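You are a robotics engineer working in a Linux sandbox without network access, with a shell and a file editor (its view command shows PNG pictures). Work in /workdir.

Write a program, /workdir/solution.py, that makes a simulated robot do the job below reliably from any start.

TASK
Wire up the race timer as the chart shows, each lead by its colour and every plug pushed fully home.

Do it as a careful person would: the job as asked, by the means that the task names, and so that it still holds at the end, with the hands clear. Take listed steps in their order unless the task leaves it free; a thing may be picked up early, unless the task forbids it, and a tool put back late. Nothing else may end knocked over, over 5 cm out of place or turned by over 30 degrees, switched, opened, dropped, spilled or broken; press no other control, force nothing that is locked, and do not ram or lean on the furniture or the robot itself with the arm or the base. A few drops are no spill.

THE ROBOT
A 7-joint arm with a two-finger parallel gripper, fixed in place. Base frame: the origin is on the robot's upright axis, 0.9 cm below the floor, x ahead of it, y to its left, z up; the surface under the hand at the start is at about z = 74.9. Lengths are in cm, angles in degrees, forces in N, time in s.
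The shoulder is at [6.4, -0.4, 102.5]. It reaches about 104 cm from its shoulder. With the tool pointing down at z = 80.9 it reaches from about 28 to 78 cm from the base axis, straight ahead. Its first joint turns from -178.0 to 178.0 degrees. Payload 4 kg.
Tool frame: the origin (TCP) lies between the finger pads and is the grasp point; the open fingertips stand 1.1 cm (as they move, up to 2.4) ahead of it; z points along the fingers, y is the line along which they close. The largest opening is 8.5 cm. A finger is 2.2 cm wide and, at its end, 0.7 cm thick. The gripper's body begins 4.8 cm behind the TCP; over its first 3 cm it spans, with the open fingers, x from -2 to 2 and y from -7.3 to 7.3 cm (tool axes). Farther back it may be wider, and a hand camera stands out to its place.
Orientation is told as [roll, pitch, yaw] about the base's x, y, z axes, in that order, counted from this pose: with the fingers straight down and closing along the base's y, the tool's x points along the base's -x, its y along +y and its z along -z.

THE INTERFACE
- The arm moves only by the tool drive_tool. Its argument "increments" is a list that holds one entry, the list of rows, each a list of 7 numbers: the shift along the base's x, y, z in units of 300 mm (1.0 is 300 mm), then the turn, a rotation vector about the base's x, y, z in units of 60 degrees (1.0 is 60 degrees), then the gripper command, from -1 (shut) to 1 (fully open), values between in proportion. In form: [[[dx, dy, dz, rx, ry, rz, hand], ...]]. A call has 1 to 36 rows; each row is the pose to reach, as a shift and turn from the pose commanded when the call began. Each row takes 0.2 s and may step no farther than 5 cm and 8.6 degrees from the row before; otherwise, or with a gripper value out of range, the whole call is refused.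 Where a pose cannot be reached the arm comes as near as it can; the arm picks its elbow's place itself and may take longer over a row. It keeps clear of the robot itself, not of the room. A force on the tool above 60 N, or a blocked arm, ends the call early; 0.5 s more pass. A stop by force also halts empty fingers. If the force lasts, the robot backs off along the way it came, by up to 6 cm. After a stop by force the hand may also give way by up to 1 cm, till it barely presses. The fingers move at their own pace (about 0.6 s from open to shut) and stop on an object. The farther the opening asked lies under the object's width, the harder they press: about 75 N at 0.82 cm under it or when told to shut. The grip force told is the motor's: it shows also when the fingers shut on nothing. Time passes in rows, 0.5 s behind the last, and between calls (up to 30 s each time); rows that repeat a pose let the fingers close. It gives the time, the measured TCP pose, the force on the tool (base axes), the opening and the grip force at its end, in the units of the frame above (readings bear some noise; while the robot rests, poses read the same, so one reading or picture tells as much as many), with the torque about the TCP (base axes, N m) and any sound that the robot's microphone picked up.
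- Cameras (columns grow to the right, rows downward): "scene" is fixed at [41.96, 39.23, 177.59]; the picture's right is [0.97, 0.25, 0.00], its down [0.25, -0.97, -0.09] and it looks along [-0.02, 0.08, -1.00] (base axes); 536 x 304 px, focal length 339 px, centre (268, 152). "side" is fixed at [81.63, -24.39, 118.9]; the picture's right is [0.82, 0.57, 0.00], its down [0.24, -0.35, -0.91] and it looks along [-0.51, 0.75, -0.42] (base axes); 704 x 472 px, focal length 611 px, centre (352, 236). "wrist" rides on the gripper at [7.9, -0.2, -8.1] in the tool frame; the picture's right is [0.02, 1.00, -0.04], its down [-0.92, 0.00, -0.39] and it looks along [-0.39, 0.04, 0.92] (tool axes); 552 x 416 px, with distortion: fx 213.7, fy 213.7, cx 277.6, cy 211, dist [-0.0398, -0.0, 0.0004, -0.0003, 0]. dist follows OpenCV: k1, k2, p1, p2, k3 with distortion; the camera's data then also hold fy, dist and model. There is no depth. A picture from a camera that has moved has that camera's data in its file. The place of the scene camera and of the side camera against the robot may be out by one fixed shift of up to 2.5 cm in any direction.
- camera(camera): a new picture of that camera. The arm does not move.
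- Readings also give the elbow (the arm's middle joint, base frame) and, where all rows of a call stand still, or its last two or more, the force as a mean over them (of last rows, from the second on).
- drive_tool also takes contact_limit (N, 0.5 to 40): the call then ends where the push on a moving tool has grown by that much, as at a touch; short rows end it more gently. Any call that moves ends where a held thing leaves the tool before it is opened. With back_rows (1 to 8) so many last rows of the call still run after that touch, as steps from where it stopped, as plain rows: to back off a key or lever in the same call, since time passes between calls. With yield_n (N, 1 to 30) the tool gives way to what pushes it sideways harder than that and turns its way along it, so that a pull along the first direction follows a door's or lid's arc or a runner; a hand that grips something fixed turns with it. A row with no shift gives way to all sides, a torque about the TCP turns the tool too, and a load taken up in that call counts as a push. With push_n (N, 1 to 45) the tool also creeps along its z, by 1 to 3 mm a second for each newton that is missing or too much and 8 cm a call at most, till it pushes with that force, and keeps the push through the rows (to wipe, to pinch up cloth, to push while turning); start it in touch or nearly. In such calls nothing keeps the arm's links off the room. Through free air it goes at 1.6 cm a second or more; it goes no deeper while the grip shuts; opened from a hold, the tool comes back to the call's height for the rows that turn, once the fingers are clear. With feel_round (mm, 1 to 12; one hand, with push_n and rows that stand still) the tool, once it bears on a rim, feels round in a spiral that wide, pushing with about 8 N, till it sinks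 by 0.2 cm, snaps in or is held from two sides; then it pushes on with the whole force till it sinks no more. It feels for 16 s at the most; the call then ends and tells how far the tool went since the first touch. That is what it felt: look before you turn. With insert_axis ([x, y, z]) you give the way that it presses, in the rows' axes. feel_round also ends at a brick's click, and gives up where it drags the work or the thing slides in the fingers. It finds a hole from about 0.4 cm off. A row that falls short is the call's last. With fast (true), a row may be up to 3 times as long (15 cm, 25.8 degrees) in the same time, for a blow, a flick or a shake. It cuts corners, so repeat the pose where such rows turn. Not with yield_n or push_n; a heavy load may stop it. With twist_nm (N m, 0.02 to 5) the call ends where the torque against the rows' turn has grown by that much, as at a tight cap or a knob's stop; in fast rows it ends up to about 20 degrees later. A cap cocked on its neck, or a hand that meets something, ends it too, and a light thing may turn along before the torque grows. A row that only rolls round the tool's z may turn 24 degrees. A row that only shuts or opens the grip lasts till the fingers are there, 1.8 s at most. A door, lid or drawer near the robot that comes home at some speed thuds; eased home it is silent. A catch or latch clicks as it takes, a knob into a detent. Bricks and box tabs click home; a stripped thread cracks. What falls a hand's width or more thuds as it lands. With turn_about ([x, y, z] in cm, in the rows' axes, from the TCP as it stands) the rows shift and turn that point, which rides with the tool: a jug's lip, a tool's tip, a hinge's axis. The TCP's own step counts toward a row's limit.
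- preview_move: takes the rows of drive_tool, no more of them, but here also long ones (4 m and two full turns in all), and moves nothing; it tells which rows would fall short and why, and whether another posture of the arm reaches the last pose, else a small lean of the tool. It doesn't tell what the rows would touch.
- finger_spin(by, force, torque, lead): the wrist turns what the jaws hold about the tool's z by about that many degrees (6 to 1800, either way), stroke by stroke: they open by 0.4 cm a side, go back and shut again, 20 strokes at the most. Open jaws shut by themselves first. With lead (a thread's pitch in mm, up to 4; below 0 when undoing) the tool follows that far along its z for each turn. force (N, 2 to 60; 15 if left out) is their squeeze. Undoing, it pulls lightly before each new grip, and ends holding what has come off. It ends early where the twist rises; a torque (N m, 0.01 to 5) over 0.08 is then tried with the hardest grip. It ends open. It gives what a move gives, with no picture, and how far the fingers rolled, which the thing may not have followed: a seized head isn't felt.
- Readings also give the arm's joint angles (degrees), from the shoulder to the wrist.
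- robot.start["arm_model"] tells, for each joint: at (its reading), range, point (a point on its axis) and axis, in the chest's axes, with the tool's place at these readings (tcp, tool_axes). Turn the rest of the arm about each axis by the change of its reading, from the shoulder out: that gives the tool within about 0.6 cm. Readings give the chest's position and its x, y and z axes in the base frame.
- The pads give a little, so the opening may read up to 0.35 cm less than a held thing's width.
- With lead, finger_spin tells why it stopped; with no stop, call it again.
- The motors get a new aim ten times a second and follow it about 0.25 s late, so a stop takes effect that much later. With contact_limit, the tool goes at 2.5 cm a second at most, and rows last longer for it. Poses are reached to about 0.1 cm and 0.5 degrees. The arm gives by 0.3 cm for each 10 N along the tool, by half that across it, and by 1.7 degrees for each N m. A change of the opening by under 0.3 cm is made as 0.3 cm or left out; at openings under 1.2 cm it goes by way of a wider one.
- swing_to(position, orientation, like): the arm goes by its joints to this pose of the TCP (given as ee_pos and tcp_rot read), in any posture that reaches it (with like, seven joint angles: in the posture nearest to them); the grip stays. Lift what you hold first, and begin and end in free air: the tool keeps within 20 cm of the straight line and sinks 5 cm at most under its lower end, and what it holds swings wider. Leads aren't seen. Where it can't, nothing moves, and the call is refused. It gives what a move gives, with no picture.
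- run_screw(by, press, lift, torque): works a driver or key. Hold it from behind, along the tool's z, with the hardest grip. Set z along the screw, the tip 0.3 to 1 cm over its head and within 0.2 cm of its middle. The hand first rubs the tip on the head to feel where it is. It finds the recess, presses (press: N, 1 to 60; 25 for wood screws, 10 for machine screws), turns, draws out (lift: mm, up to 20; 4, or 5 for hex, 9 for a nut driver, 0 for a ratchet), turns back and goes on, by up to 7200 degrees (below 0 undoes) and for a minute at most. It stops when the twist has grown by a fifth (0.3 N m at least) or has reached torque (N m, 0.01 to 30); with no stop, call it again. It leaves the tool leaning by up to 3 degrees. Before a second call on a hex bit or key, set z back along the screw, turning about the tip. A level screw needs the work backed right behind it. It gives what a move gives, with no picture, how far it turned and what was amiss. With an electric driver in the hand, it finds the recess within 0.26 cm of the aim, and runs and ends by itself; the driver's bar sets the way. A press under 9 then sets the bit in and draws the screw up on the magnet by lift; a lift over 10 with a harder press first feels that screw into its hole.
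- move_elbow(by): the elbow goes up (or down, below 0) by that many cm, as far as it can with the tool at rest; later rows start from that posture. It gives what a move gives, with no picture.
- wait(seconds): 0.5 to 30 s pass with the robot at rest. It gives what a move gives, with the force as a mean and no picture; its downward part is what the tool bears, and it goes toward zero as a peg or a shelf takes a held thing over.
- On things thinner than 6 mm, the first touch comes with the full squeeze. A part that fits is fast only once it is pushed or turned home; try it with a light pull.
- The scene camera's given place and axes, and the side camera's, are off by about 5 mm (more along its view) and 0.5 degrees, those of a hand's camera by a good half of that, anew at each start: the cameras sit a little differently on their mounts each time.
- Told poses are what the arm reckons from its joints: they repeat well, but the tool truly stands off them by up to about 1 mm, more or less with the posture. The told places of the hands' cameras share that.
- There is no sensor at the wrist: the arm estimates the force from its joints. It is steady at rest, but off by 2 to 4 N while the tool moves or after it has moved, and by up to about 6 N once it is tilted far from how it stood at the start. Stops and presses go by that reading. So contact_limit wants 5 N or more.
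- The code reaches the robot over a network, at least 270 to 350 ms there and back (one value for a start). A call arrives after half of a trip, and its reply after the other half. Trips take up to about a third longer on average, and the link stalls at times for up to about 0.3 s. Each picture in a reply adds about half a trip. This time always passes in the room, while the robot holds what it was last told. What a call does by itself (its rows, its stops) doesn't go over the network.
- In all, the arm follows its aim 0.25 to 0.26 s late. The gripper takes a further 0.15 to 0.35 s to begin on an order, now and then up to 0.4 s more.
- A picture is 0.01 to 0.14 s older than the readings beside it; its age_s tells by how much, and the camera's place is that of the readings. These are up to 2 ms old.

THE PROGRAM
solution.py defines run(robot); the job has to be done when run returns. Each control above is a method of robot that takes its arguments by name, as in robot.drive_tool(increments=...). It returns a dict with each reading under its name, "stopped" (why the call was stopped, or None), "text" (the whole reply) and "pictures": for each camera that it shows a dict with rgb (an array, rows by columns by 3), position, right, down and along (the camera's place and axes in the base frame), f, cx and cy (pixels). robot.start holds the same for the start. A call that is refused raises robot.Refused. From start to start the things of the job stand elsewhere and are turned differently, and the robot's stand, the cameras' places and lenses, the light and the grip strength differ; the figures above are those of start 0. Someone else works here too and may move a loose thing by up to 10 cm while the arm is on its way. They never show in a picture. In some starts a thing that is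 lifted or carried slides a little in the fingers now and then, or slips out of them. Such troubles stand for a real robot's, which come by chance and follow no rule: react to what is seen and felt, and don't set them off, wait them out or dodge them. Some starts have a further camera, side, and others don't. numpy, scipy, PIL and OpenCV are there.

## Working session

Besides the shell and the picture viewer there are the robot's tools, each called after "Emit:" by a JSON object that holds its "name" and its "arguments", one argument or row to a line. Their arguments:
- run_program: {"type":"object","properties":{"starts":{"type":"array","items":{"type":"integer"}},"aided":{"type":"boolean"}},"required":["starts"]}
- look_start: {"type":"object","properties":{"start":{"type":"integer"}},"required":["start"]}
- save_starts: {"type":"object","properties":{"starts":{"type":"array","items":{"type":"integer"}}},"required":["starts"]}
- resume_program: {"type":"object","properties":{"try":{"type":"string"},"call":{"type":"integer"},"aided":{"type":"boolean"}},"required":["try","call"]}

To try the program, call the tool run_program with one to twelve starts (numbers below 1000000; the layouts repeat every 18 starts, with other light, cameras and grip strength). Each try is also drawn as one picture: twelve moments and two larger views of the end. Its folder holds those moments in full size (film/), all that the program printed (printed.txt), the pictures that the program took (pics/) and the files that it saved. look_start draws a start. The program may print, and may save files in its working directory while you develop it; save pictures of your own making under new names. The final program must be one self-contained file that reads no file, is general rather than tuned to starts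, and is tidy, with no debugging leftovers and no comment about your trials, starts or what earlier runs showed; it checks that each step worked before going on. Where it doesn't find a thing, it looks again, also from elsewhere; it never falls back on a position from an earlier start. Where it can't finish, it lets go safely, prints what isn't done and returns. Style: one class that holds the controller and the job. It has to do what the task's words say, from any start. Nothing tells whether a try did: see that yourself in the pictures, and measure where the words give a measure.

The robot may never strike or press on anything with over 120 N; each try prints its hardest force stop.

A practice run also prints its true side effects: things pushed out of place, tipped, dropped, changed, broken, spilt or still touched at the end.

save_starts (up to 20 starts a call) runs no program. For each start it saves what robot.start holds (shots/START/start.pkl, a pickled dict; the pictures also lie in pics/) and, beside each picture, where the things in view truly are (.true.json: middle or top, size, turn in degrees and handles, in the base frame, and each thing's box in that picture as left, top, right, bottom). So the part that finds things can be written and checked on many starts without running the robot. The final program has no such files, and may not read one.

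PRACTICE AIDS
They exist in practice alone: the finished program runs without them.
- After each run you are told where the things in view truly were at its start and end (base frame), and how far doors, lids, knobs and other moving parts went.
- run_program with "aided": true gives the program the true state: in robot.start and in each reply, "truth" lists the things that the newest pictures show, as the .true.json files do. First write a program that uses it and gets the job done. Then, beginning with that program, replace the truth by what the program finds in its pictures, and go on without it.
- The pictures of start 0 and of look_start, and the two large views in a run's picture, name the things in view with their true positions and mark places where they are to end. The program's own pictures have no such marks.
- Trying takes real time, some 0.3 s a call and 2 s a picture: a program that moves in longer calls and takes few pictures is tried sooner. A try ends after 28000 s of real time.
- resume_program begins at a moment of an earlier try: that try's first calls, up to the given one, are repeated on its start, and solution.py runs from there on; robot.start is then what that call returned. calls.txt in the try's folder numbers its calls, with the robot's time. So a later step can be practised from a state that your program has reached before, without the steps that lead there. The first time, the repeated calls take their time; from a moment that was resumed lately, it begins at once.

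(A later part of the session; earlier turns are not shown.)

```bash
cd /workdir && cat src/a_head.py src/b_arm.py src/z_tail.py && cat dev.py exp.py && cat x8.py
```

```text
"""Wires up the race timer: each lead goes from its unit to the timer socket that the chart gives it.

Lengths are in cm and angles in degrees. A pose is a position and a matrix whose columns are its axes.
A plug's origin is the middle of its body and its z axis points along its pin.
"""
import re
from collections import Counter
from itertools import combinations, permutations, product
from types import SimpleNamespace as Record

import cv2
import numpy as np
from scipy import ndimage
from scipy.optimize import least_squares
from scipy.spatial import cKDTree
from scipy.spatial.transform import Rotation

UP = np.array([0.0, 0.0, 1.0])
TOOL_DOWN = np.diag([-1.0, 1.0, -1.0])

# The row of units: sockets and housings along it, counted from the timer's middle toward the START gate.
SOCKETS = {"GOAL": -35.5, "DISPLAY": -25.5, "D": -15.86, "C": -10.4,
           "B": 10.4, "A": 15.86, "SUPPLY": 25.5, "START": 35.5}
HOUSINGS = [(-35.5, 3.35, "red"), (-25.5, 4.35, "blue"), (0.0, 18.3, None), (25.5, 3.8, None), (35.5, 3.35, "green")]
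HOUSING_HALF_DEPTH, HOUSING_HEIGHT, RING_RADIUS = 4.37, 4.16, 0.97
BENCH_FROM, BENCH_TO, ROUGH_BENCH_HEIGHT = (-13.0, -48.5), (60.0, 59.0), 74.9
ROOM_FROM, ROOM_TO = (-90.0, -75.0), (58.0, 61.0)

# The chart: its lines from the top down, each with its height on the board, its unit and its timer socket.
CHART_LINES = [(24.6, "SUPPLY", "A"), (19.4, "START", "B"), (14.2, "GOAL", "C"), (9.0, "DISPLAY", "D")]
CHART_HALF_WIDTH, CHART_SLOPE = 22.0, 60.0

# The leads: range of hue, pin length and pin radius by colour, and the plug body that they share.
HUES = {"red": (-30, 19), "yellow": (28, 85), "green": (100, 175), "blue": (195, 255)}
WARM = ("red", "yellow")
PINS = {"red": (3.05, 0.32), "yellow": (1.0, 0.27), "green": (3.05, 0.32), "blue": (1.47, 0.18)}
BODY_HALF, SEAT_GAP = np.array([0.725, 0.725, 1.5]), 0.15
BODY_ROUNDING, SLEEVE_LENGTH, SLEEVE_RADII, CORD_RADIUS = 0.26, 0.85, (0.42, 0.25), 0.19

# The robot's own stand: the arm's column and the camera post, as (x, y, radius, top).
STAND_POSTS = [(6.0, 0.0, 7.0, 108.0), (-5.0, 18.3, 3.0, 200.0)]
FINGER_TIP, FINGER_HALF_WIDTH = 2.38, 1.1
WIDE, OPEN, NARROW, HOLDING = 7.0, 2.8, 2.1, 1.5
APPROACH, LIFT, RETREAT = 4.0, 3.0, 4.0
LIGHT_PUSH, FULL_PUSH = 15.0, 44.0

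# What it costs to plug in with the pin at each slant to the fingers: at a small one the camera is in the cord's way.
SLANT_COSTS = {30: 5.0, 40: 3.5, 50: 1.8, 58: 0.6, 65: 0.0, 72: 0.0, 78: 0.6, 83: 1.5, 88: 3.0}

# Where the hand camera looks at the sockets: along the row, with the hand turned and tilted by so much.
SURVEY_VIEWS = [(20, 55, 5), (22, -20, 40), (14, -65, 10), (-20, -55, 5), (-22, 20, 40), (-14, 65, 10)]

# Where the hand camera looks for a lead: along the row, beyond it, from which side and how much from the front.
SEARCH_VIEWS = [(0, 0, -50, 25), (0, 0, 0, 42), (0, 0, 50, 20), (14, 0, 20, 25), (-14, 0, -20, 25), (0, -9, 0, 5),
                (16, 6, 50, 40), (-16, 6, -50, 40), (8, -10, -40, 15), (-8, -10, 40, 15)]


class RaceTimerJob:
    """The controller and the job."""

    def __init__(self, robot):
        self.robot = robot
        self.random = np.random.default_rng(0)
        self.reading = robot.start
        self.aim_position, self.aim_axes = self.measured_pose()
        self.opening = min(float(robot.start["grip_width"]), 8.5)
        self.read_arm_model()
        self.read_hand_camera()
        self.bench = ROUGH_BENCH_HEIGHT
        self.grey = np.ones(3)
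        self.row = None
        self.chart = None
        self.sockets = {}
        self.wiring = {}
        self.seated = {}
        self.seated_axes = {}
        self.doubtful = set()
        self.snapped = False
        self.tried = Counter()
        self.unreached = []
        self.lead_points = {colour: np.zeros((0, 3)) for colour in HUES}

    # ------------------------------------------------------------------ geometry

    @staticmethod
    def unit(vectors):
        return vectors / np.maximum(np.linalg.norm(vectors, axis=-1, keepdims=True), 1e-9)

    @staticmethod
    def level(azimuth):
        """The level direction with this azimuth."""
        angle = np.radians(azimuth)
        return np.stack([np.cos(angle), np.sin(angle), np.zeros_like(angle)], -1)

    @staticmethod
    def azimuth(vectors):
        return np.degrees(np.arctan2(vectors[..., 1], vectors[..., 0]))

    @staticmethod
    def wrap(angle):
        return (angle + 180.0) % 360.0 - 180.0

    @staticmethod
    def turn(axis, angle):
        """Rotation matrices about the coordinate axis with this index."""
        angle = np.radians(angle)
        i, j = (axis + 1) % 3, (axis + 2) % 3
        matrix = np.zeros(np.shape(angle) + (3, 3))
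        matrix[..., axis, axis] = 1.0
        matrix[..., i, i] = matrix[..., j, j] = np.cos(angle)
        matrix[..., j, i] = np.sin(angle)
        matrix[..., i, j] = -np.sin(angle)
        return matrix

    @staticmethod
    def apply(matrices, vectors):
        return np.einsum("...ij,...j->...i", matrices, vectors)

    @staticmethod
    def box_distance(points, half):
        """Signed distance from a box about the origin."""
        over = np.abs(points) - half
        return np.linalg.norm(np.maximum(over, 0.0), axis=-1) + np.minimum(over.max(-1), 0.0)

    def leaning(self, heading, tilt):
        """Tool axes with the fingers raised by tilt from straight down toward heading, the camera on that side."""
        return self.turn(2, heading) @ self.turn(1, -np.asarray(tilt, float)) @ np.diag([1.0, -1.0, -1.0])

    # ------------------------------------------------------------------ kinematics

    def read_arm_model(self):
        """Takes the link lengths from the arm model, by turning every joint back to zero."""
        model = self.robot.start["arm_model"]
        points = np.array(list(model["point"]) + [model["tcp"]], float)
        axes = self.unit(np.array(model["axis"], float))
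        for j in range(7):
            back = Rotation.from_rotvec(-np.radians(model["at"][j]) * axes[j]).as_matrix()
            points[j + 1:] = (points[j + 1:] - points[j]) @ back.T + points[j]
            axes[j + 1:] = axes[j + 1:] @ back.T
        self.shoulder = np.array(self.robot.start["chest position"]) + [points[0, 0], points[0, 1], points[1, 2]]
        self.upper_arm = np.array([0.0, points[2, 1] - points[0, 1], points[3, 2] - points[1, 2]])
        self.forearm = np.array([0.0, points[5, 1] - points[2, 1], points[5, 2] - points[3, 2]])
        self.hand_length = points[7, 2] - points[5, 2]
        self.joint_range = np.array(model["range"], float)

    def forward(self, joints):
        """Tool position, tool axes and elbow for these joint angles."""
        upper = self.turn(2, joints[..., 0]) @ self.turn(1, joints[..., 1])
        lower = upper @ self.turn(2, -joints[..., 2]) @ self.turn(1, joints[..., 3])
        axes = lower @ self.turn(2, -joints[..., 4]) @ self.turn(1, joints[..., 5]) @ self.turn(2, 180 - joints[..., 6])
        elbow = self.shoulder + upper @ self.upper_arm
        return elbow + lower @ self.forearm + axes[..., 2] * self.hand_length, axes, elbow

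    def inverse(self, position, axes, swivel, flip):
        """Joint angles for a pose, given the third joint and the sign of the sixth; NaN where out of reach."""
        reach = position - axes[..., 2] * self.hand_length - self.shoulder
        (_, e, a), (_, f, b) = self.upper_arm, self.forearm
        q3 = np.radians(swivel)
        along, across = 2 * a * b, -2 * e * b * np.sin(q3)
        rest = (reach ** 2).sum(-1) - (a * a + b * b + e * e + f * f + 2 * e * f * np.cos(q3))
        with np.errstate(invalid="ignore"):
            q4 = np.degrees(np.arctan2(across, along) + np.arccos(rest / np.hypot(along, across)))
            bend = self.turn(2, -np.asarray(swivel, float)) @ self.turn(1, q4)
            arm = self.upper_arm + bend @ self.forearm
            q2 = np.degrees(np.arccos(reach[..., 2] / np.hypot(arm[..., 0], arm[..., 2]))
                            - np.arctan2(arm[..., 0], arm[..., 2]))
            q1 = self.wrap(self.azimuth(reach) - self.azimuth(self.apply(self.turn(1, q2), arm)))
            hand = np.swapaxes(self.turn(2, q1) @ self.turn(1, q2) @ bend, -1, -2) @ axes
            q5 = -np.degrees(np.arctan2(flip * hand[..., 1, 2], flip * hand[..., 0, 2]))
            q6 = flip * np.degrees(np.arccos(np.clip(hand[..., 2, 2], -1, 1)))
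            q7 = -np.degrees(np.arctan2(-flip * hand[..., 2, 1], flip * hand[..., 2, 0]))
        return np.stack(np.broadcast_arrays(q1, q2, np.asarray(swivel, float), q4, q5, q6, q7), -1)

    def inverse_near(self, position, axes, near):
        """Joint angles for a pose in the posture that is nearest to the given one."""
        first, second = (self.inverse(position, axes, near[..., 2], flip) for flip in (1, -1))
        nearer = np.abs(first - near).sum(-1) < np.abs(second - near).sum(-1)
        return np.where(nearer[..., None], first, second)

    def joint_room(self, joints):
        """Degrees left to the nearest joint stop; a stretched elbow counts as one."""
        room = np.minimum(joints - self.joint_range[:, 0], self.joint_range[:, 1] - joints).min(-1)
        return np.nan_to_num(np.minimum(room, joints[..., 3] - 12.0), nan=-99.0)

    # ------------------------------------------------------------------ clearance

    def hand_spheres(self, opening):
        """The hand as spheres in the tool frame: x, y, z, radius and the extra room that each should have."""
        inner = opening / 2
        finger = [(x, inner + 0.35, z, 0.35, 0.0) for x in (-0.8, 0.0, 0.8) for z in (2.05, 1.35, 0.5, -0.6)]
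        finger += [(x, inner + 0.95, z, 0.45, 0.0) for x in (-0.4, 0.4) for z in (1.3, 0.4, -0.6)]
        finger += [(0.0, inner + 1.2, -2.3, 1.3, 0.1), (0.0, inner + 2.3, -2.7, 1.1, 0.1),
                   (0.0, inner * 0.6 + 3.9, -4.4, 0.9, 0.2), (0.0, inner * 0.3 + 5.0, -5.7, 0.9, 0.2),
                   (0.0, 5.7, -7.1, 1.4, 0.2), (0.0, inner * 0.6 + 1.2, -5.2, 1.8, 0.2), (0.0, 2.5, -8.0, 2.0, 0.2),
                   (6.2, 3.3, -15.6, 1.6, 0.5), (-4.5, 0.8, -9.5, 1.4, 0.3), (-4.5, 0.8, -11.3, 1.4, 0.3)]
        middle = [(0.0, 0.0, z, 4.0, 0.4) for z in (-12.8, -16.0, -19.5, -23.0)]
        middle += [(0.0, 0.0, -27.0, 5.5, 0.8), (6.2, 0.0, -15.6, 1.6, 0.5), (5.5, 0.0, -11.5, 1.0, 0.3),
                   (*(self.lens_position + [0.5, 0.0, -1.9]), 2.0, 0.4)]
        return np.array(finger + [(x, -y, z, r, room) for x, y, z, r, room in finger] + middle)

    @staticmethod
    def finger_height(position, axes, opening=HOLDING):
        """The height of the fingers' lowest corner."""
        return (position[..., 2] + axes[..., 2, 2] * FINGER_TIP - np.abs(axes[..., 2, 0]) * FINGER_HALF_WIDTH
                - np.abs(axes[..., 2, 1]) * (opening / 2 + 0.6))

    def housing_gap(self, points):
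        local = (points - self.row.origin) @ self.row.axes
        return np.min([self.box_distance(local - middle, half) for middle, half, _ in self.row.boxes], 0)

    def bench_gap(self, points):
        """Distance from the bench; in front of its edge there is some room below."""
        above = points[..., 2] - self.bench
        if not self.row:
            return above
        before = BENCH_FROM[0] - 1.5 - (points - self.row.origin) @ self.row.away
        return np.minimum(np.hypot(above, np.maximum(before, 0.0)), above + np.clip(before, 0.0, 5.0))

    def chart_gap(self, points):
        """Distance from the chart, taken as a wedge that includes its stand."""
        local = (points - self.chart.origin) @ self.chart.axes
        outside = np.stack([np.abs(local[..., 0]) - self.chart.half_width, local[..., 2],
                            points[..., 2] - self.bench - 29.0], -1)
        return np.linalg.norm(np.maximum(outside, 0.0), axis=-1) + np.minimum(outside.max(-1), 0.0)

    def solid_gap(self, points):
        """Distance from the units, the seated plugs, the chart, the walls and the robot's stand."""
        gap = np.full(points.shape[:-1], 99.0)
        plugs = [(*self.sockets[name][:2], 1.0, self.sockets[name][2] + 4.2) for name in self.seated]
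        for x, y, radius, top in STAND_POSTS + plugs:
            gap = np.minimum(gap, np.maximum(np.hypot(points[..., 0] - x, points[..., 1] - y) - radius,
                                             points[..., 2] - top))
        if self.row:
            local = (points - self.row.origin) @ self.row.axes[:, :2]
            gap = np.min([gap, self.housing_gap(points), np.minimum(local - ROOM_FROM, ROOM_TO - local).min(-1)], 0)
        if self.chart:
            gap = np.minimum(gap, self.chart_gap(points) - 0.8)
        return gap

    def hand_gaps(self, position, axes, opening, leads):
        """The hand's least distance from solid things and from the given points of leads."""
        spheres = self.hand_spheres(opening)
        centres = position[..., None, :] + spheres[:, :3] @ np.swapaxes(axes, -1, -2)
        radii = spheres[:, 3] + spheres[:, 4]
        above = self.bench_gap(centres) + np.where(spheres[:, 4] > 0, 0.0, 0.6)
        solid = (np.minimum(self.solid_gap(centres), above) - radii).min(-1)
        return solid, self.lead_gap(centres, radii, leads)

    @staticmethod
    def lead_gap(centres, radii, leads):
        if len(leads) == 0:
            return np.full(centres.shape[:-2], 9.0)
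        distance = cKDTree(leads).query(np.nan_to_num(centres), distance_upper_bound=9.0)[0]
        return np.minimum((distance - radii).min(-1), 9.0)

    def arm_gap(self, joints):
        """The least distance of the arm's links from solid things."""
        position, axes, elbow = self.forward(joints)
        wrist = position - axes[..., 2] * self.hand_length
        centres = np.stack([self.shoulder + (elbow - self.shoulder) * t for t in (0.5, 0.65, 0.8)]
                           + [elbow + (wrist - elbow) * t for t in np.linspace(0, 1, 6)], -2)
        gap = np.minimum(self.solid_gap(centres), self.bench_gap(centres)) - 7.0
        return np.nan_to_num(gap.min(-1), nan=-99.0)

    def posture_gaps(self, joints, opening, leads):
        position, axes, _ = self.forward(joints)
        solid, soft = self.hand_gaps(position, axes, opening, leads)
        return np.fmin(solid, self.arm_gap(joints)), soft

    def leads_except(self, colour=None):
        return np.vstack([points for name, points in self.lead_points.items() if name != colour])

    def keep_out(self, colour=None):
        """The points of the other leads, with the cord that must stand up from each of their seated plugs."""
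        columns = [self.sockets[name] + np.outer(np.arange(4, 11), UP) for name in self.seated
                   if self.seated[name] != colour]
        return np.vstack(columns + [self.leads_except(colour)])

    def arch_of(self, colour):
        """Points that fill the room which a cord may take up, going by its seated plugs alone."""
        tops = [self.sockets[name] + UP * 8.0 for name in self.wiring[colour] if name in self.seated]
< truncated lines 282-298 >
...elf):
        return np.array(self.reading["wrist_force"], float)

    def listen(self, reply):
        """A plug snaps as it goes home and pops as it comes loose; a pop may be that of any plug near the hand."""
        for sound in re.findall("snap|pop", str(reply.get("heard"))):
            self.snapped = sound == "snap"
            if not self.snapped:
                self.doubtful |= {name for name in self.seated
                                  if np.linalg.norm((self.sockets[name] - self.aim_position)[:2]) < 30}
        return reply

    def drive(self, position=None, axes=None, opening=None, step=2.0, rest=0, **options):
        """Moves the tool in a straight line; tells whether it went all the way."""
        position = self.aim_position if position is None else position
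        axes = self.aim_axes if axes is None else axes
        self.opening = self.opening if opening is None else opening
        shift = position - self.aim_position
        spin = Rotation.from_matrix(axes @ self.aim_axes.T).as_rotvec(degrees=True)
        count = min(int(max(np.linalg.norm(shift) / step, np.linalg.norm(spin) / 5.0)) + 1, 36 - rest)
        shares = list(np.arange(1, count + 1) / count) + [1.0] * rest
        hand = self.opening / 4.25 - 1.0
        rows = [np.r_[shift * share / 30.0, spin * share / 60.0, hand].tolist() for share in shares]
        self.reading = self.listen(self.robot.drive_tool(increments=[rows], **options))
        stopped = self.reading["stopped"] or ""
        if "on the row's line" in stopped:
            share = np.clip((self.measured_pose()[0] - self.aim_position) @ shift / max(shift @ shift, 1e-9), 0, 1)
            self.aim_position = self.aim_position + shift * share
            self.aim_axes = Rotation.from_rotvec(spin * share, degrees=True).as_matrix() @ self.aim_axes
            return False
        if stopped or "push_n" in options or "out of reach" in self.reading["text"]:
            self.aim_position, self.aim_axes = self.measured_pose()
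            return False
        self.aim_position, self.aim_axes = position, axes
        return True

    def swing(self, joints, pose=None):
        """Moves the arm by its joints to a posture, or to a pose in that posture; tells whether it arrived."""
        position, axes = pose or self.forward(joints)[:2]
        angles = Rotation.from_matrix(axes @ TOOL_DOWN).as_euler("xyz", degrees=True)
        try:
            self.reading = self.listen(self.robot.swing_to(position=position.tolist(), orientation=angles.tolist(),
                                                           like=joints.tolist()))
        except self.robot.Refused:
            return False
        arrived = not self.reading["stopped"] and np.linalg.norm(self.measured_pose()[0] - position) < 0.6
        self.aim_position, self.aim_axes = (position, axes) if arrived else self.measured_pose()
        return arrived

    @staticmethod
    def between(corners, count):
        """Evenly spaced points on each leg of a path."""
        shares = np.linspace(0, 1, count)[:, None]
        return np.concatenate([a + (b - a) * shares for a, b in zip(corners[:-1], corners[1:])])

    def ways_out(self, joints):
        """Short paths that begin at a posture: none, back along the fingers, upward, or the one after the other."""
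        position, axes, _ = self.forward(joints)
        paths = [[joints]]
        for back, rise in product((0.0, 4.0, 8.0), (0.0, 10.0, 20.0)):
            path = [joints]
            for shift in [-axes[:, 2] * back] * (back > 0) + [UP * rise - axes[:, 2] * back] * (rise > 0):
                path.append(self.inverse_near(position + shift, axes, path[-1]))
            if path[1:] and self.joint_room(np.array(path[1:])).min() > 3 and np.abs(np.diff(path, axis=0)).max() < 60:
                paths.append(path)
        return paths + [[joints, joints - np.eye(7)[1] * lift] for lift in (12, 25)]

    def route_lack(self, route, leads):
        """How much room a route lacks; near its ends it needs no more than it has there. From 50 on it is unsafe."""
        joints = self.between(route, 24)
        solid, soft = self.posture_gaps(joints, self.opening, leads)
        beyond = np.maximum(np.abs(joints[:, None] - joints[[0, -1]]).max(-1) - 5.0, 0.0) * 0.1
        lacks = sum(weight * np.maximum(np.minimum((gaps[[0, -1]] - slack + beyond).min(-1), wanted) - gaps, 0)
                    for gaps, slack, wanted, weight in ((solid, 0.15, 1.5, 3), (soft, 0.3, 2.0, 1)))
        unsafe = (solid.min() < min(solid[[0, -1]].min() - 0.15, 0.8)
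                  or self.joint_room(joints).min() < min(2.0, self.joint_room(joints[0])))
        failed_before = any(np.abs(joints - posture)[:, :4].max(-1).min() < 6 for posture in self.unreached[-4:])
        return lacks.max() + 2 * lacks.mean() + 1.5 * failed_before + 50 * unsafe

    def plan_travel(self, goal):
        """The route by which the empty hand best gets to a posture, and how much room it lacks."""
        leads = np.vstack([self.keep_out()] + [self.arch_of(colour) for colour in self.wiring])
        routes = [first + last[::-1] for first, last in product(self.ways_out(self.joints()), self.ways_out(goal))]
        best, least = None, np.inf
        for route in sorted(routes, key=len):
            lack = self.route_lack(route, leads)
            if lack < least - 0.1:
                best, least = route, lack
            if least < 0.1:
                return best, least
        for _ in range(300):
            route, k = list(best), self.random.integers(1, len(best))
            if k == len(best) - 1 or self.random.random() < 0.3:
                route.insert(k, (best[k - 1] + best[k]) / 2)
            nudge = self.random.normal([0, -6, 0, -3, 0, 0, 0], [14, 12, 0, 14, 25, 25, 25])
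            route[k] = route[k] + nudge * self.random.random()
            lack = self.route_lack(route, leads)
            if lack < least - 0.1 * (len(route) - len(best)):
                best, least = route, lack
            if least < 0.2:
                break
        return best, least

    def travel(self, goal, tolerance=2.5):
        """Takes the empty hand to a posture, by a detour where something is in between; tells whether it arrived."""
        if self.joint_room(goal) < 2:
            return False
        route, lack = self.plan_travel(goal)
        if lack > tolerance:
            return False
        for origin, corner in zip(route[:-1], route[1:]):
            stops = np.linspace(origin, corner, int(np.abs(corner - origin)[:6].max() / 60.0) + 2)
            for last, stop in zip(stops[:-1], stops[1:]):
                if not self.swing(stop):
                    self.unreached.append(stop)
                    self.swing(last)
                    return False
        return True


def run(robot):
    RaceTimerJob(robot).run()

import pickle, time, os
np.set_printoptions(precision=2,suppress=True,linewidth=220)
_print=print
_logf=[]
def dprint(*a):
    if not _logf: _logf.append(open('dev.txt','w'))
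    _print(*a,file=_logf[0],flush=True)
class Spy:
    def __init__(s,robot):
        s.r=robot; s.start=dict(robot.start); s.Refused=robot.Refused; s.truth=robot.start.get('truth'); s.n=0; s.t=0; s.wall=0
    def __getattr__(s,name):
        f=getattr(s.r,name)
        def g(**kw):
            t=time.time(); s.n+=1
            try: l=f(**kw)
            except s.Refused as e:
                dprint('  #%d REFUSED'%s.n,name,e,np.array(kw.get('like',[]))); raise
            s.wall+=time.time()-t
            if l.get('truth'): s.truth=l['truth']
            if 'ee_pos' in l:
                s.t=l['time_s']
                ex={k:v for k,v in l.items() if k not in ('text','truth','pictures','time_s','ee_pos','tcp_rot','wrist_force','ft_torque','grip_width','gripper_force','joint angles','elbow','chest position','chest axes','mean force') and v is not None and not k.startswith(('joints allow','stopped in'))}
                if 'stopped' in ex: ex['stopped']=ex['stopped'].split('; the comm')[0]
                dprint('  #%d'%s.n,name[:5],'t',l['time_s'],l['ee_pos'],'F',l['wrist_force'],'g',l['grip_width'],'q',np.round(l['joint angles']).astype(int).tolist(),('dq %.0f'%np.abs(np.array(kw['like'])-l['joint angles']).max()) if 'like' in kw else '',{k:v for k,v in kw.items() if k in('contact_limit','push_n','feel_round')} or '',ex or '')
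            return l
        return g
class Dev(RaceTimerJob):
    def __init__(s,robot):
        s.log=[]; s.tag=''
        globals()['print']=lambda *a:(_print(*a),dprint(*a))
        super().__init__(Spy(robot))
    def photo(s):
        v=super().photo(); s.log.append(dict(view=dict(vars(v)),n=s.robot.n,tag=s.tag,truth=s.robot.truth)); dprint('  #%d photo %d'%(s.robot.n,len(s.log)-1)); v.index=len(s.log)-1; return v
    def dump(s):
        st={k:v for k,v in vars(s).items() if k not in('robot','log','pixel_rays')}
        pickle.dump(dict(log=s.log,state=st,start=s.robot.start),open('log.pkl','wb'))
        print('robot wall %.0f cpu %.0f'%(s.robot.wall,time.process_time()))
class Exp(Dev):
    def true(s,colour):
        return [t for t in s.robot.truth or [] if t['name']==colour+' plug']
    def nearest(s,colour,p):
        T=s.true(colour)
        return min(T,key=lambda t:np.linalg.norm(np.array(t['centre'])-p)) if T else None
    def rowp(s,p): return (p-s.row.origin)@s.row.axes
    def desc(s,p):
        if p is None: return 'None'
        c=p.position+p.axes[:,2]*(PINS[p.colour][0]-0.9)/2*s.row.size; t=s.nearest(p.colour,c)
        return '%s %s az%.0f tilt%.0f flat=%d flaw %.2f'%(p.colour,s.rowp(p.position),s.wrap(s.azimuth(p.axes[:,2])-s.row.heading),np.degrees(np.arccos(-p.axes[2,2])),p.flat,p.flaw)+(' err %s truetilt %s'%(c-t['centre'],t.get('tilt')) if t else '')
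    def locate(s,colour):
        s.tag='loc '+colour; P,V=super().locate(colour); dprint('LOCATE',colour,'views %d..%d'%(V[0].index,V[-1].index),'t',s.robot.t,*['\n     '+s.desc(p) for p in P]); return P,V
    def inspect(s,*a):
        s.tag='insp'; p=super().inspect(*a); dprint('INSPECT',s.desc(p)); s.log[-1]['plug']=p
        s.log[-1]['state']=pickle.dumps({k:getattr(s,k) for k in ('seated','seated_axes','lead_points','tried')}); return p
    def still_there(s,plug):
        s.tag='still'; r=super().still_there(plug); s.log[-1]['plug']=plug; dprint('STILL',r,'photo',len(s.log)-1,s.desc(plug).split('flaw')[1]); return r
    def close_on(s,g):
        r=super().close_on(g); dprint('TAKE',r); return r
    def dmove(s,p):
        if not p: return None
        pos,ax,_=s.forward(p.route[-1])
        return 'socket %s cost %.1f/%.1f slant %d hold %s open %.1f toolz %s -> at %s head %.0f legs %d'%(p.socket,p.grip.cost,p.cost,p.grip.slant,p.grip.hold,p.grip.opening,p.grip.axes[:,2]@s.row.axes,s.rowp(pos+ax@p.grip.hold),s.wrap(s.azimuth(ax[:,2] if p.socket else ax[:,0])-s.row.heading),len(p.route)-1)
    def plan_seating(s,plug,name):
        p=super().plan_seating(plug,name); dprint('PLAN',name,s.dmove(p)); return p
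    def next_move(s,c):
        p=super().next_move(c); dprint('CHOSEN',p and p.kind,s.dmove(p) if p and not p.socket else ''); return p
    def confirm(s,name):
        s.tag='confirm'; super().confirm(name); print('CONFIRM',name,name in s.seated,s.snapped)
    def dragging(s,V):
        r=super().dragging(V)
        if r: print('DRAGGING',V[0].index)
        return r
    def check_sockets(s):
        s.tag='check'; dprint('CHECK'); super().check_sockets()
    def rise_of(s,name,V):
        r=super().rise_of(name,V); dprint('RISE',name,'%.2f'%r,[v.index for v in V]); return r
    def plan_travel(s,g):
        t=time.process_time(); r,l=super().plan_travel(g)
        if l>0.2:
            dprint('LACK %.2f corners %d cpu %.1f log %d'%(l,len(r),time.process_time()-t,len(s.log)-1))
            s.log[-1].setdefault('travel',[]).append(pickle.dumps((g,{k:getattr(s,k) for k in ('seated','lead_points','opening')},s.joints())))
        return r,l
    def travel(s,g,*a):
        r=super().travel(g,*a)
        if not r: dprint('TRAVEL failed',s.joints(),g)
        return r
    def plan_cord_pull(s,*a):
        p=super().plan_cord_pull(*a); dprint('CORDPULL',s.dmove(p)); return p
    def carry(s,move):
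        r=super().carry(move); dprint('CARRY',r); return r
    def lay_down(s,*a):
        dprint('LAYDOWN'); return super().lay_down(*a)
    def fit_held(s,view,grip):
        r=super().fit_held(view,grip); s.log[-1]['grip']=Record(**vars(grip)); s.log[-1]['tag']='held'
        pos,ax=view.tool; t=s.nearest(grip.colour,pos); tr=''
        if t:
            a=s.level(t['yaw']-90.); ti=np.radians(t['tilt']); d=a*np.sin(ti)-UP*np.cos(ti)
            tr='true %s tilt %s'%((np.array(t['centre'])-d*(PINS[grip.colour][0]-0.9)/2*s.row.size-pos)@ax,t['tilt'])
        dprint('HELD photo',view.index,grip.hold,grip.slant,'-> %s %.0f flaw %.2f'%r,tr); return r
    def press(s,grip,axes,idle,limit):
        r=super().press(grip,axes,idle,limit); dprint('PRESS',limit,s.snapped,'tool-home',s.measured_pose()[0]-s.home,'room %.2f'%s.finger_room()); return r
    def insert(s,grip,name,home,axes):
        s.home=home; r=super().insert(grip,name,home,axes); dprint('INSERT',r); return r
    def plug_in(s,move):
        s.tag='in'; r=super().plug_in(move); name=move.socket; c=move.grip.colour
        s.tag='after'; s.photo(); t=s.nearest(c,s.seat_of(name))
        dprint('AFTER',name,'true body bottom - ring',t and np.array(t['centre'])-s.sockets[name]+UP*((PINS[c][0]-0.9)/2-1.5)*s.row.size,t and t.get('tilt'))
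        dprint(name,name in s.seated,'t',s.robot.t,'call',s.robot.n)
        if name not in s.seated: print(name,'failed')
def run(robot):
    j=Exp(robot)
    try: j.run()
    finally: j.dump()
def run(robot):
    j=RaceTimerJob.__new__(RaceTimerJob); j.robot=robot; j.reading=robot.start; j.aim_position,j.aim_axes=j.measured_pose(); j.opening=0.; j.snapped=False; j.seated={}; j.doubtful=set()
    j.swing(j.joints(),j.measured_pose())
    p0,a0=j.measured_pose(); H=j.turn(2,j.azimuth(a0[:,2])); idle=j.force()*[1,1,0]
    def truth():
        T=[t for t in robot.camera(camera='wrist')['truth'] if 'plug' in t['name']]; return min(T,key=lambda t:np.linalg.norm(t['centre']-p0))
    arm=(p0-truth()['centre'])+UP*2.3
    def show(tag='',pic=False):
        p,a=j.measured_pose(); tr=''
        if pic: t=truth(); tr=(t['centre'][2],t['tilt'])
        print(tag,'pos',(p-p0)@H,'rot',(Rotation.from_matrix(a@a0.T).as_rotvec(degrees=True)@H).round(1),'F',((j.force()-idle)@H).round(0),j.snapped,tr)
    show('start',True)
    last=np.eye(3)
    for k in range(12):
        f=j.force()-idle; p,a=j.measured_pose(); sn=j.snapped
        tw=Rotation.from_rotvec((UP*4*(-1)**k+a0[:,1]*3*(-1)**(k//2))*(f[2]>20 and not sn),degrees=True).as_matrix()
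        j.drive(j.aim_position+(tw-last)@arm-UP*np.clip(0.035*(44-f[2]),.05,.5)+f*[.02,.02,0]*(f[2]>6),tw@a0@a.T@j.aim_axes); show('A',k%3==2); last=tw
        if sn or p[2]<p0[2]-2.2: break
    show('end',True)
```

```bash
cd /workdir && grep -n "def rise_of" -A32 src/*.py | cut -d- -f3- | head -70; grep -n "def vacant" -A22 src/*.py | cut -d- -f3-; grep -n "def seat_of" -A8 src/*.py | cut -d- -f3-; cat t32.py; ls runs | tail -20
```

```text
src/e_leads.py:222:    def rise_of(self, name, views):
        """How far the pictures show a plug's body standing above its socket."""
        colour, seat = self.seated[name], self.seat_of(name)
        rise, turned = np.array(list(product(np.arange(-0.3, 1.3, 0.05), range(0, 90, 10)))).T
        cutouts = [self.cutout(view, colour, seat, 0.1) for view in views]
        misfits = self.mismatch(cutouts, colour, seat + np.outer(rise, UP), self.turn(2, turned) @ TOOL_DOWN, reach=0.7)
        return SEAT_GAP + rise[(misfits ** 2).sum(-1).argmin()]

    def dragging(self, views):
        """Whether a lead hangs on the hand: it then covers the same pixels beside the fingers in every picture."""
        sight = views[0].axes.T @ views[0].tool[1] @ self.unit(-self.lens_position)
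        near = self.pixel_rays @ sight > 0.9
        return any(np.all([self.layer(view, colour).faint[near] for view in views], 0).sum() > 250 for colour in HUES)

    def fit_held(self, view, grip):
        """Measures how the plug sits between the jaws, as hold and slant; its distance from the lens doesn't show."""
        position, axes = view.tool
        layer = self.layer(view, grip.colour)
        layer.clear = np.full_like(layer.clear, 999.0)
        layer.cover = np.maximum(layer.cover, ndimage.binary_erosion(layer.faint))
        layer.known = layer.known & ((view.rgb.max(-1) > 45) | (layer.cover > 0.7))
        expected, sight = np.r_[grip.hold, grip.slant], self.unit(grip.hold - self.lens_position)

        def pose(x):
            return position + x[..., :3] @ axes.T, axes @ self.turn(1, -x[..., 3])

        def misfit(x, cutouts):
            return np.concatenate([self.mismatch(cutouts, grip.colour, *pose(x), reach=0.7),
                                   (x - expected) * [0.15, 0.5, 0.15, 0.01],
                                   3 * (x[..., :3] - grip.hold) @ sight[:, None]], -1)

        coarse, fine = ([self.cutout(view, grip.colour, pose(expected)[0], grain)] for grain in (0.15, 0.06))
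        guesses = np.array([expected + np.r_[np.cross(sight, [0, 1, 0]) * shift, turned]
src/e_leads.py:217:    def vacant(self, name, views):
        """Whether the pictures show that no plug of its colour stands in a socket."""
        column = self.sockets[name] + np.outer((0.7, 1.6, 2.5), UP)
        return (self.votes(column, views, self.seated[name], 0.0)[1] >= 2).any()

    def rise_of(self, name, views):
        """How far the pictures show a plug's body standing above its socket."""
        colour, seat = self.seated[name], self.seat_of(name)
        rise, turned = np.array(list(product(np.arange(-0.3, 1.3, 0.05), range(0, 90, 10)))).T
        cutouts = [self.cutout(view, colour, seat, 0.1) for view in views]
        misfits = self.mismatch(cutouts, colour, seat + np.outer(rise, UP), self.turn(2, turned) @ TOOL_DOWN, reach=0.7)
        return SEAT_GAP + rise[(misfits ** 2).sum(-1).argmin()]

    def dragging(self, views):
        """Whether a lead hangs on the hand: it then covers the same pixels beside the fingers in every picture."""
        sight = views[0].axes.T @ views[0].tool[1] @ self.unit(-self.lens_position)
        near = self.pixel_rays @ sight > 0.9
        return any(np.all([self.layer(view, colour).faint[near] for view in views], 0).sum() > 250 for colour in HUES)

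    def fit_held(self, view, grip):
        """Measures how the plug sits between the jaws, as hold and slant; its distance from the lens doesn't show."""
        position, axes = view.tool
        layer = self.layer(view, grip.colour)
src/f_plan.py:5:    def seat_of(self, name):
        """The middle of a plug's body when it is home in this socket."""
        return self.sockets[name] + UP * (BODY_HALF[2] * self.row.size + SEAT_GAP)

    def pin_length(self, colour):
        return PINS[colour][0] * self.row.size

    def carry_height(self, colour):
        return self.seat_of("A")[2] + self.pin_length(colour) + 1.3
import re,glob,sys,numpy as np
for d in sorted(glob.glob(sys.argv[1]),key=lambda d:int(d.split('start')[1])):
    T=open(d+'/dev.txt').read()
    A=re.findall(r'AFTER (\w+) true body bottom - ring \[\s*(\S+)\s+(\S+)\s+(\S+?)\s*\] (\S+)',T)
    R=[float(x) for x in re.findall(r'RISE \w+ (\S+)',T)]
    P=re.findall(r'PRESS 44.0 (\w+)',T)
    print(d.split('start')[1],' '.join('%s:%.2f/%s'%(a[0][:2],float(a[3]),a[4]) for a in A),'rise %.2f..%.2f'%(min(R),max(R)),'press',''.join(p[0] for p in P),'feel',T.count('feel_round'),'lay',T.count('LAYDOWN'),'pop',T.count("pop"),'conf',T.count('CONFIRM'),'snag',T.count("'contact_limit': 12"),'TF',T.count('TRAVEL failed'),'take-',T.count('TAKE False'))
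021_start1015
021_start1016
021_start1017
021_start1018
021_start1019
022_start1013
022_start77
022_start84
022_start85
022_start86
022_start87
022_start88
022_start89
023_start1013
024_start1013
025_start1013
026_start1013
027_start1013
028_start88
029_start88
```

```bash
cd /workdir && for d in runs/027* runs/029*; do echo $d; cat $d/printed.txt | cut -c1-150; done; wc -l src/*.py
```

```text
runs/027_start1013
start pos [0. 0. 0.] rot [0. 0. 0.] F [ 0.  0. -4.] False (80.0, 3)
A pos [-0.01 -0.   -0.01] rot [ 0.1 -0.3 -0. ] F [-0. -2.  6.] False 
A pos [-0.03 -0.   -0.04] rot [ 0.2 -0.5 -0.1] F [-1. -3. 17.] False 
A pos [ 0.    0.   -0.08] rot [-0.  -0.2 -0.1] F [-0. -2. 26.] False (79.9, 3)
A pos [ 0.01  0.07 -0.14] rot [ 0.2 -0.1 -3.8] F [ 1. -5. 35.] False 
A pos [ 0.06 -0.11 -0.51] rot [0.1 0.2 3.7] F [ 0. -2. 35.] True 
A pos [ 0.03 -0.04 -0.52] rot [ 0.1 -0.1  0.4] F [ 0. -3. 40.] True (79.5, 2)
end pos [ 0.03 -0.04 -0.52] rot [ 0.1 -0.1  0.4] F [ 0. -3. 40.] True (79.5, 2)
runs/029_start88
start pos [0. 0. 0.] rot [0. 0. 0.] F [0. 0. 0.] False (80.1, 5)
A pos [-0.03 -0.01 -0.04] rot [-0.1 -0.3  0.1] F [-1.  2.  8.] False 
A pos [-0.04  0.   -0.06] rot [-0.3 -0.6 -0.1] F [-1.  1. 15.] False 
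A pos [-0.05 -0.04 -0.08] rot [ 0.  -0.8  0.2] F [-1.  1. 24.] False (80.0, 4)
A pos [-0.04  0.18 -0.04] rot [-0.8  1.3 -3.3] F [-3.  2. 32.] False 
A pos [-0.31 -0.13 -1.87] rot [ 0.4 -0.2  3.1] F [ 1. -2. 11.] False 
A pos [-0.31 -0.05 -2.06] rot [ 0.3 -0.2  0.2] F [-3. -2. 14.] True (78.0, 1)
A pos [-0.32 -0.03 -2.08] rot [-0.2 -0.4  0.2] F [-2.  1. 24.] True 
end pos [-0.32 -0.03 -2.08] rot [-0.2 -0.4  0.2] F [-2.  1. 24.] True (78.0, 0)
  128 src/a_head.py
  288 src/b_arm.py
  112 src/c_cam.py
  186 src/d_row.py
  260 src/e_leads.py
  285 src/f_plan.py
  331 src/g_job.py
    3 src/z_tail.py
 1593 total
```

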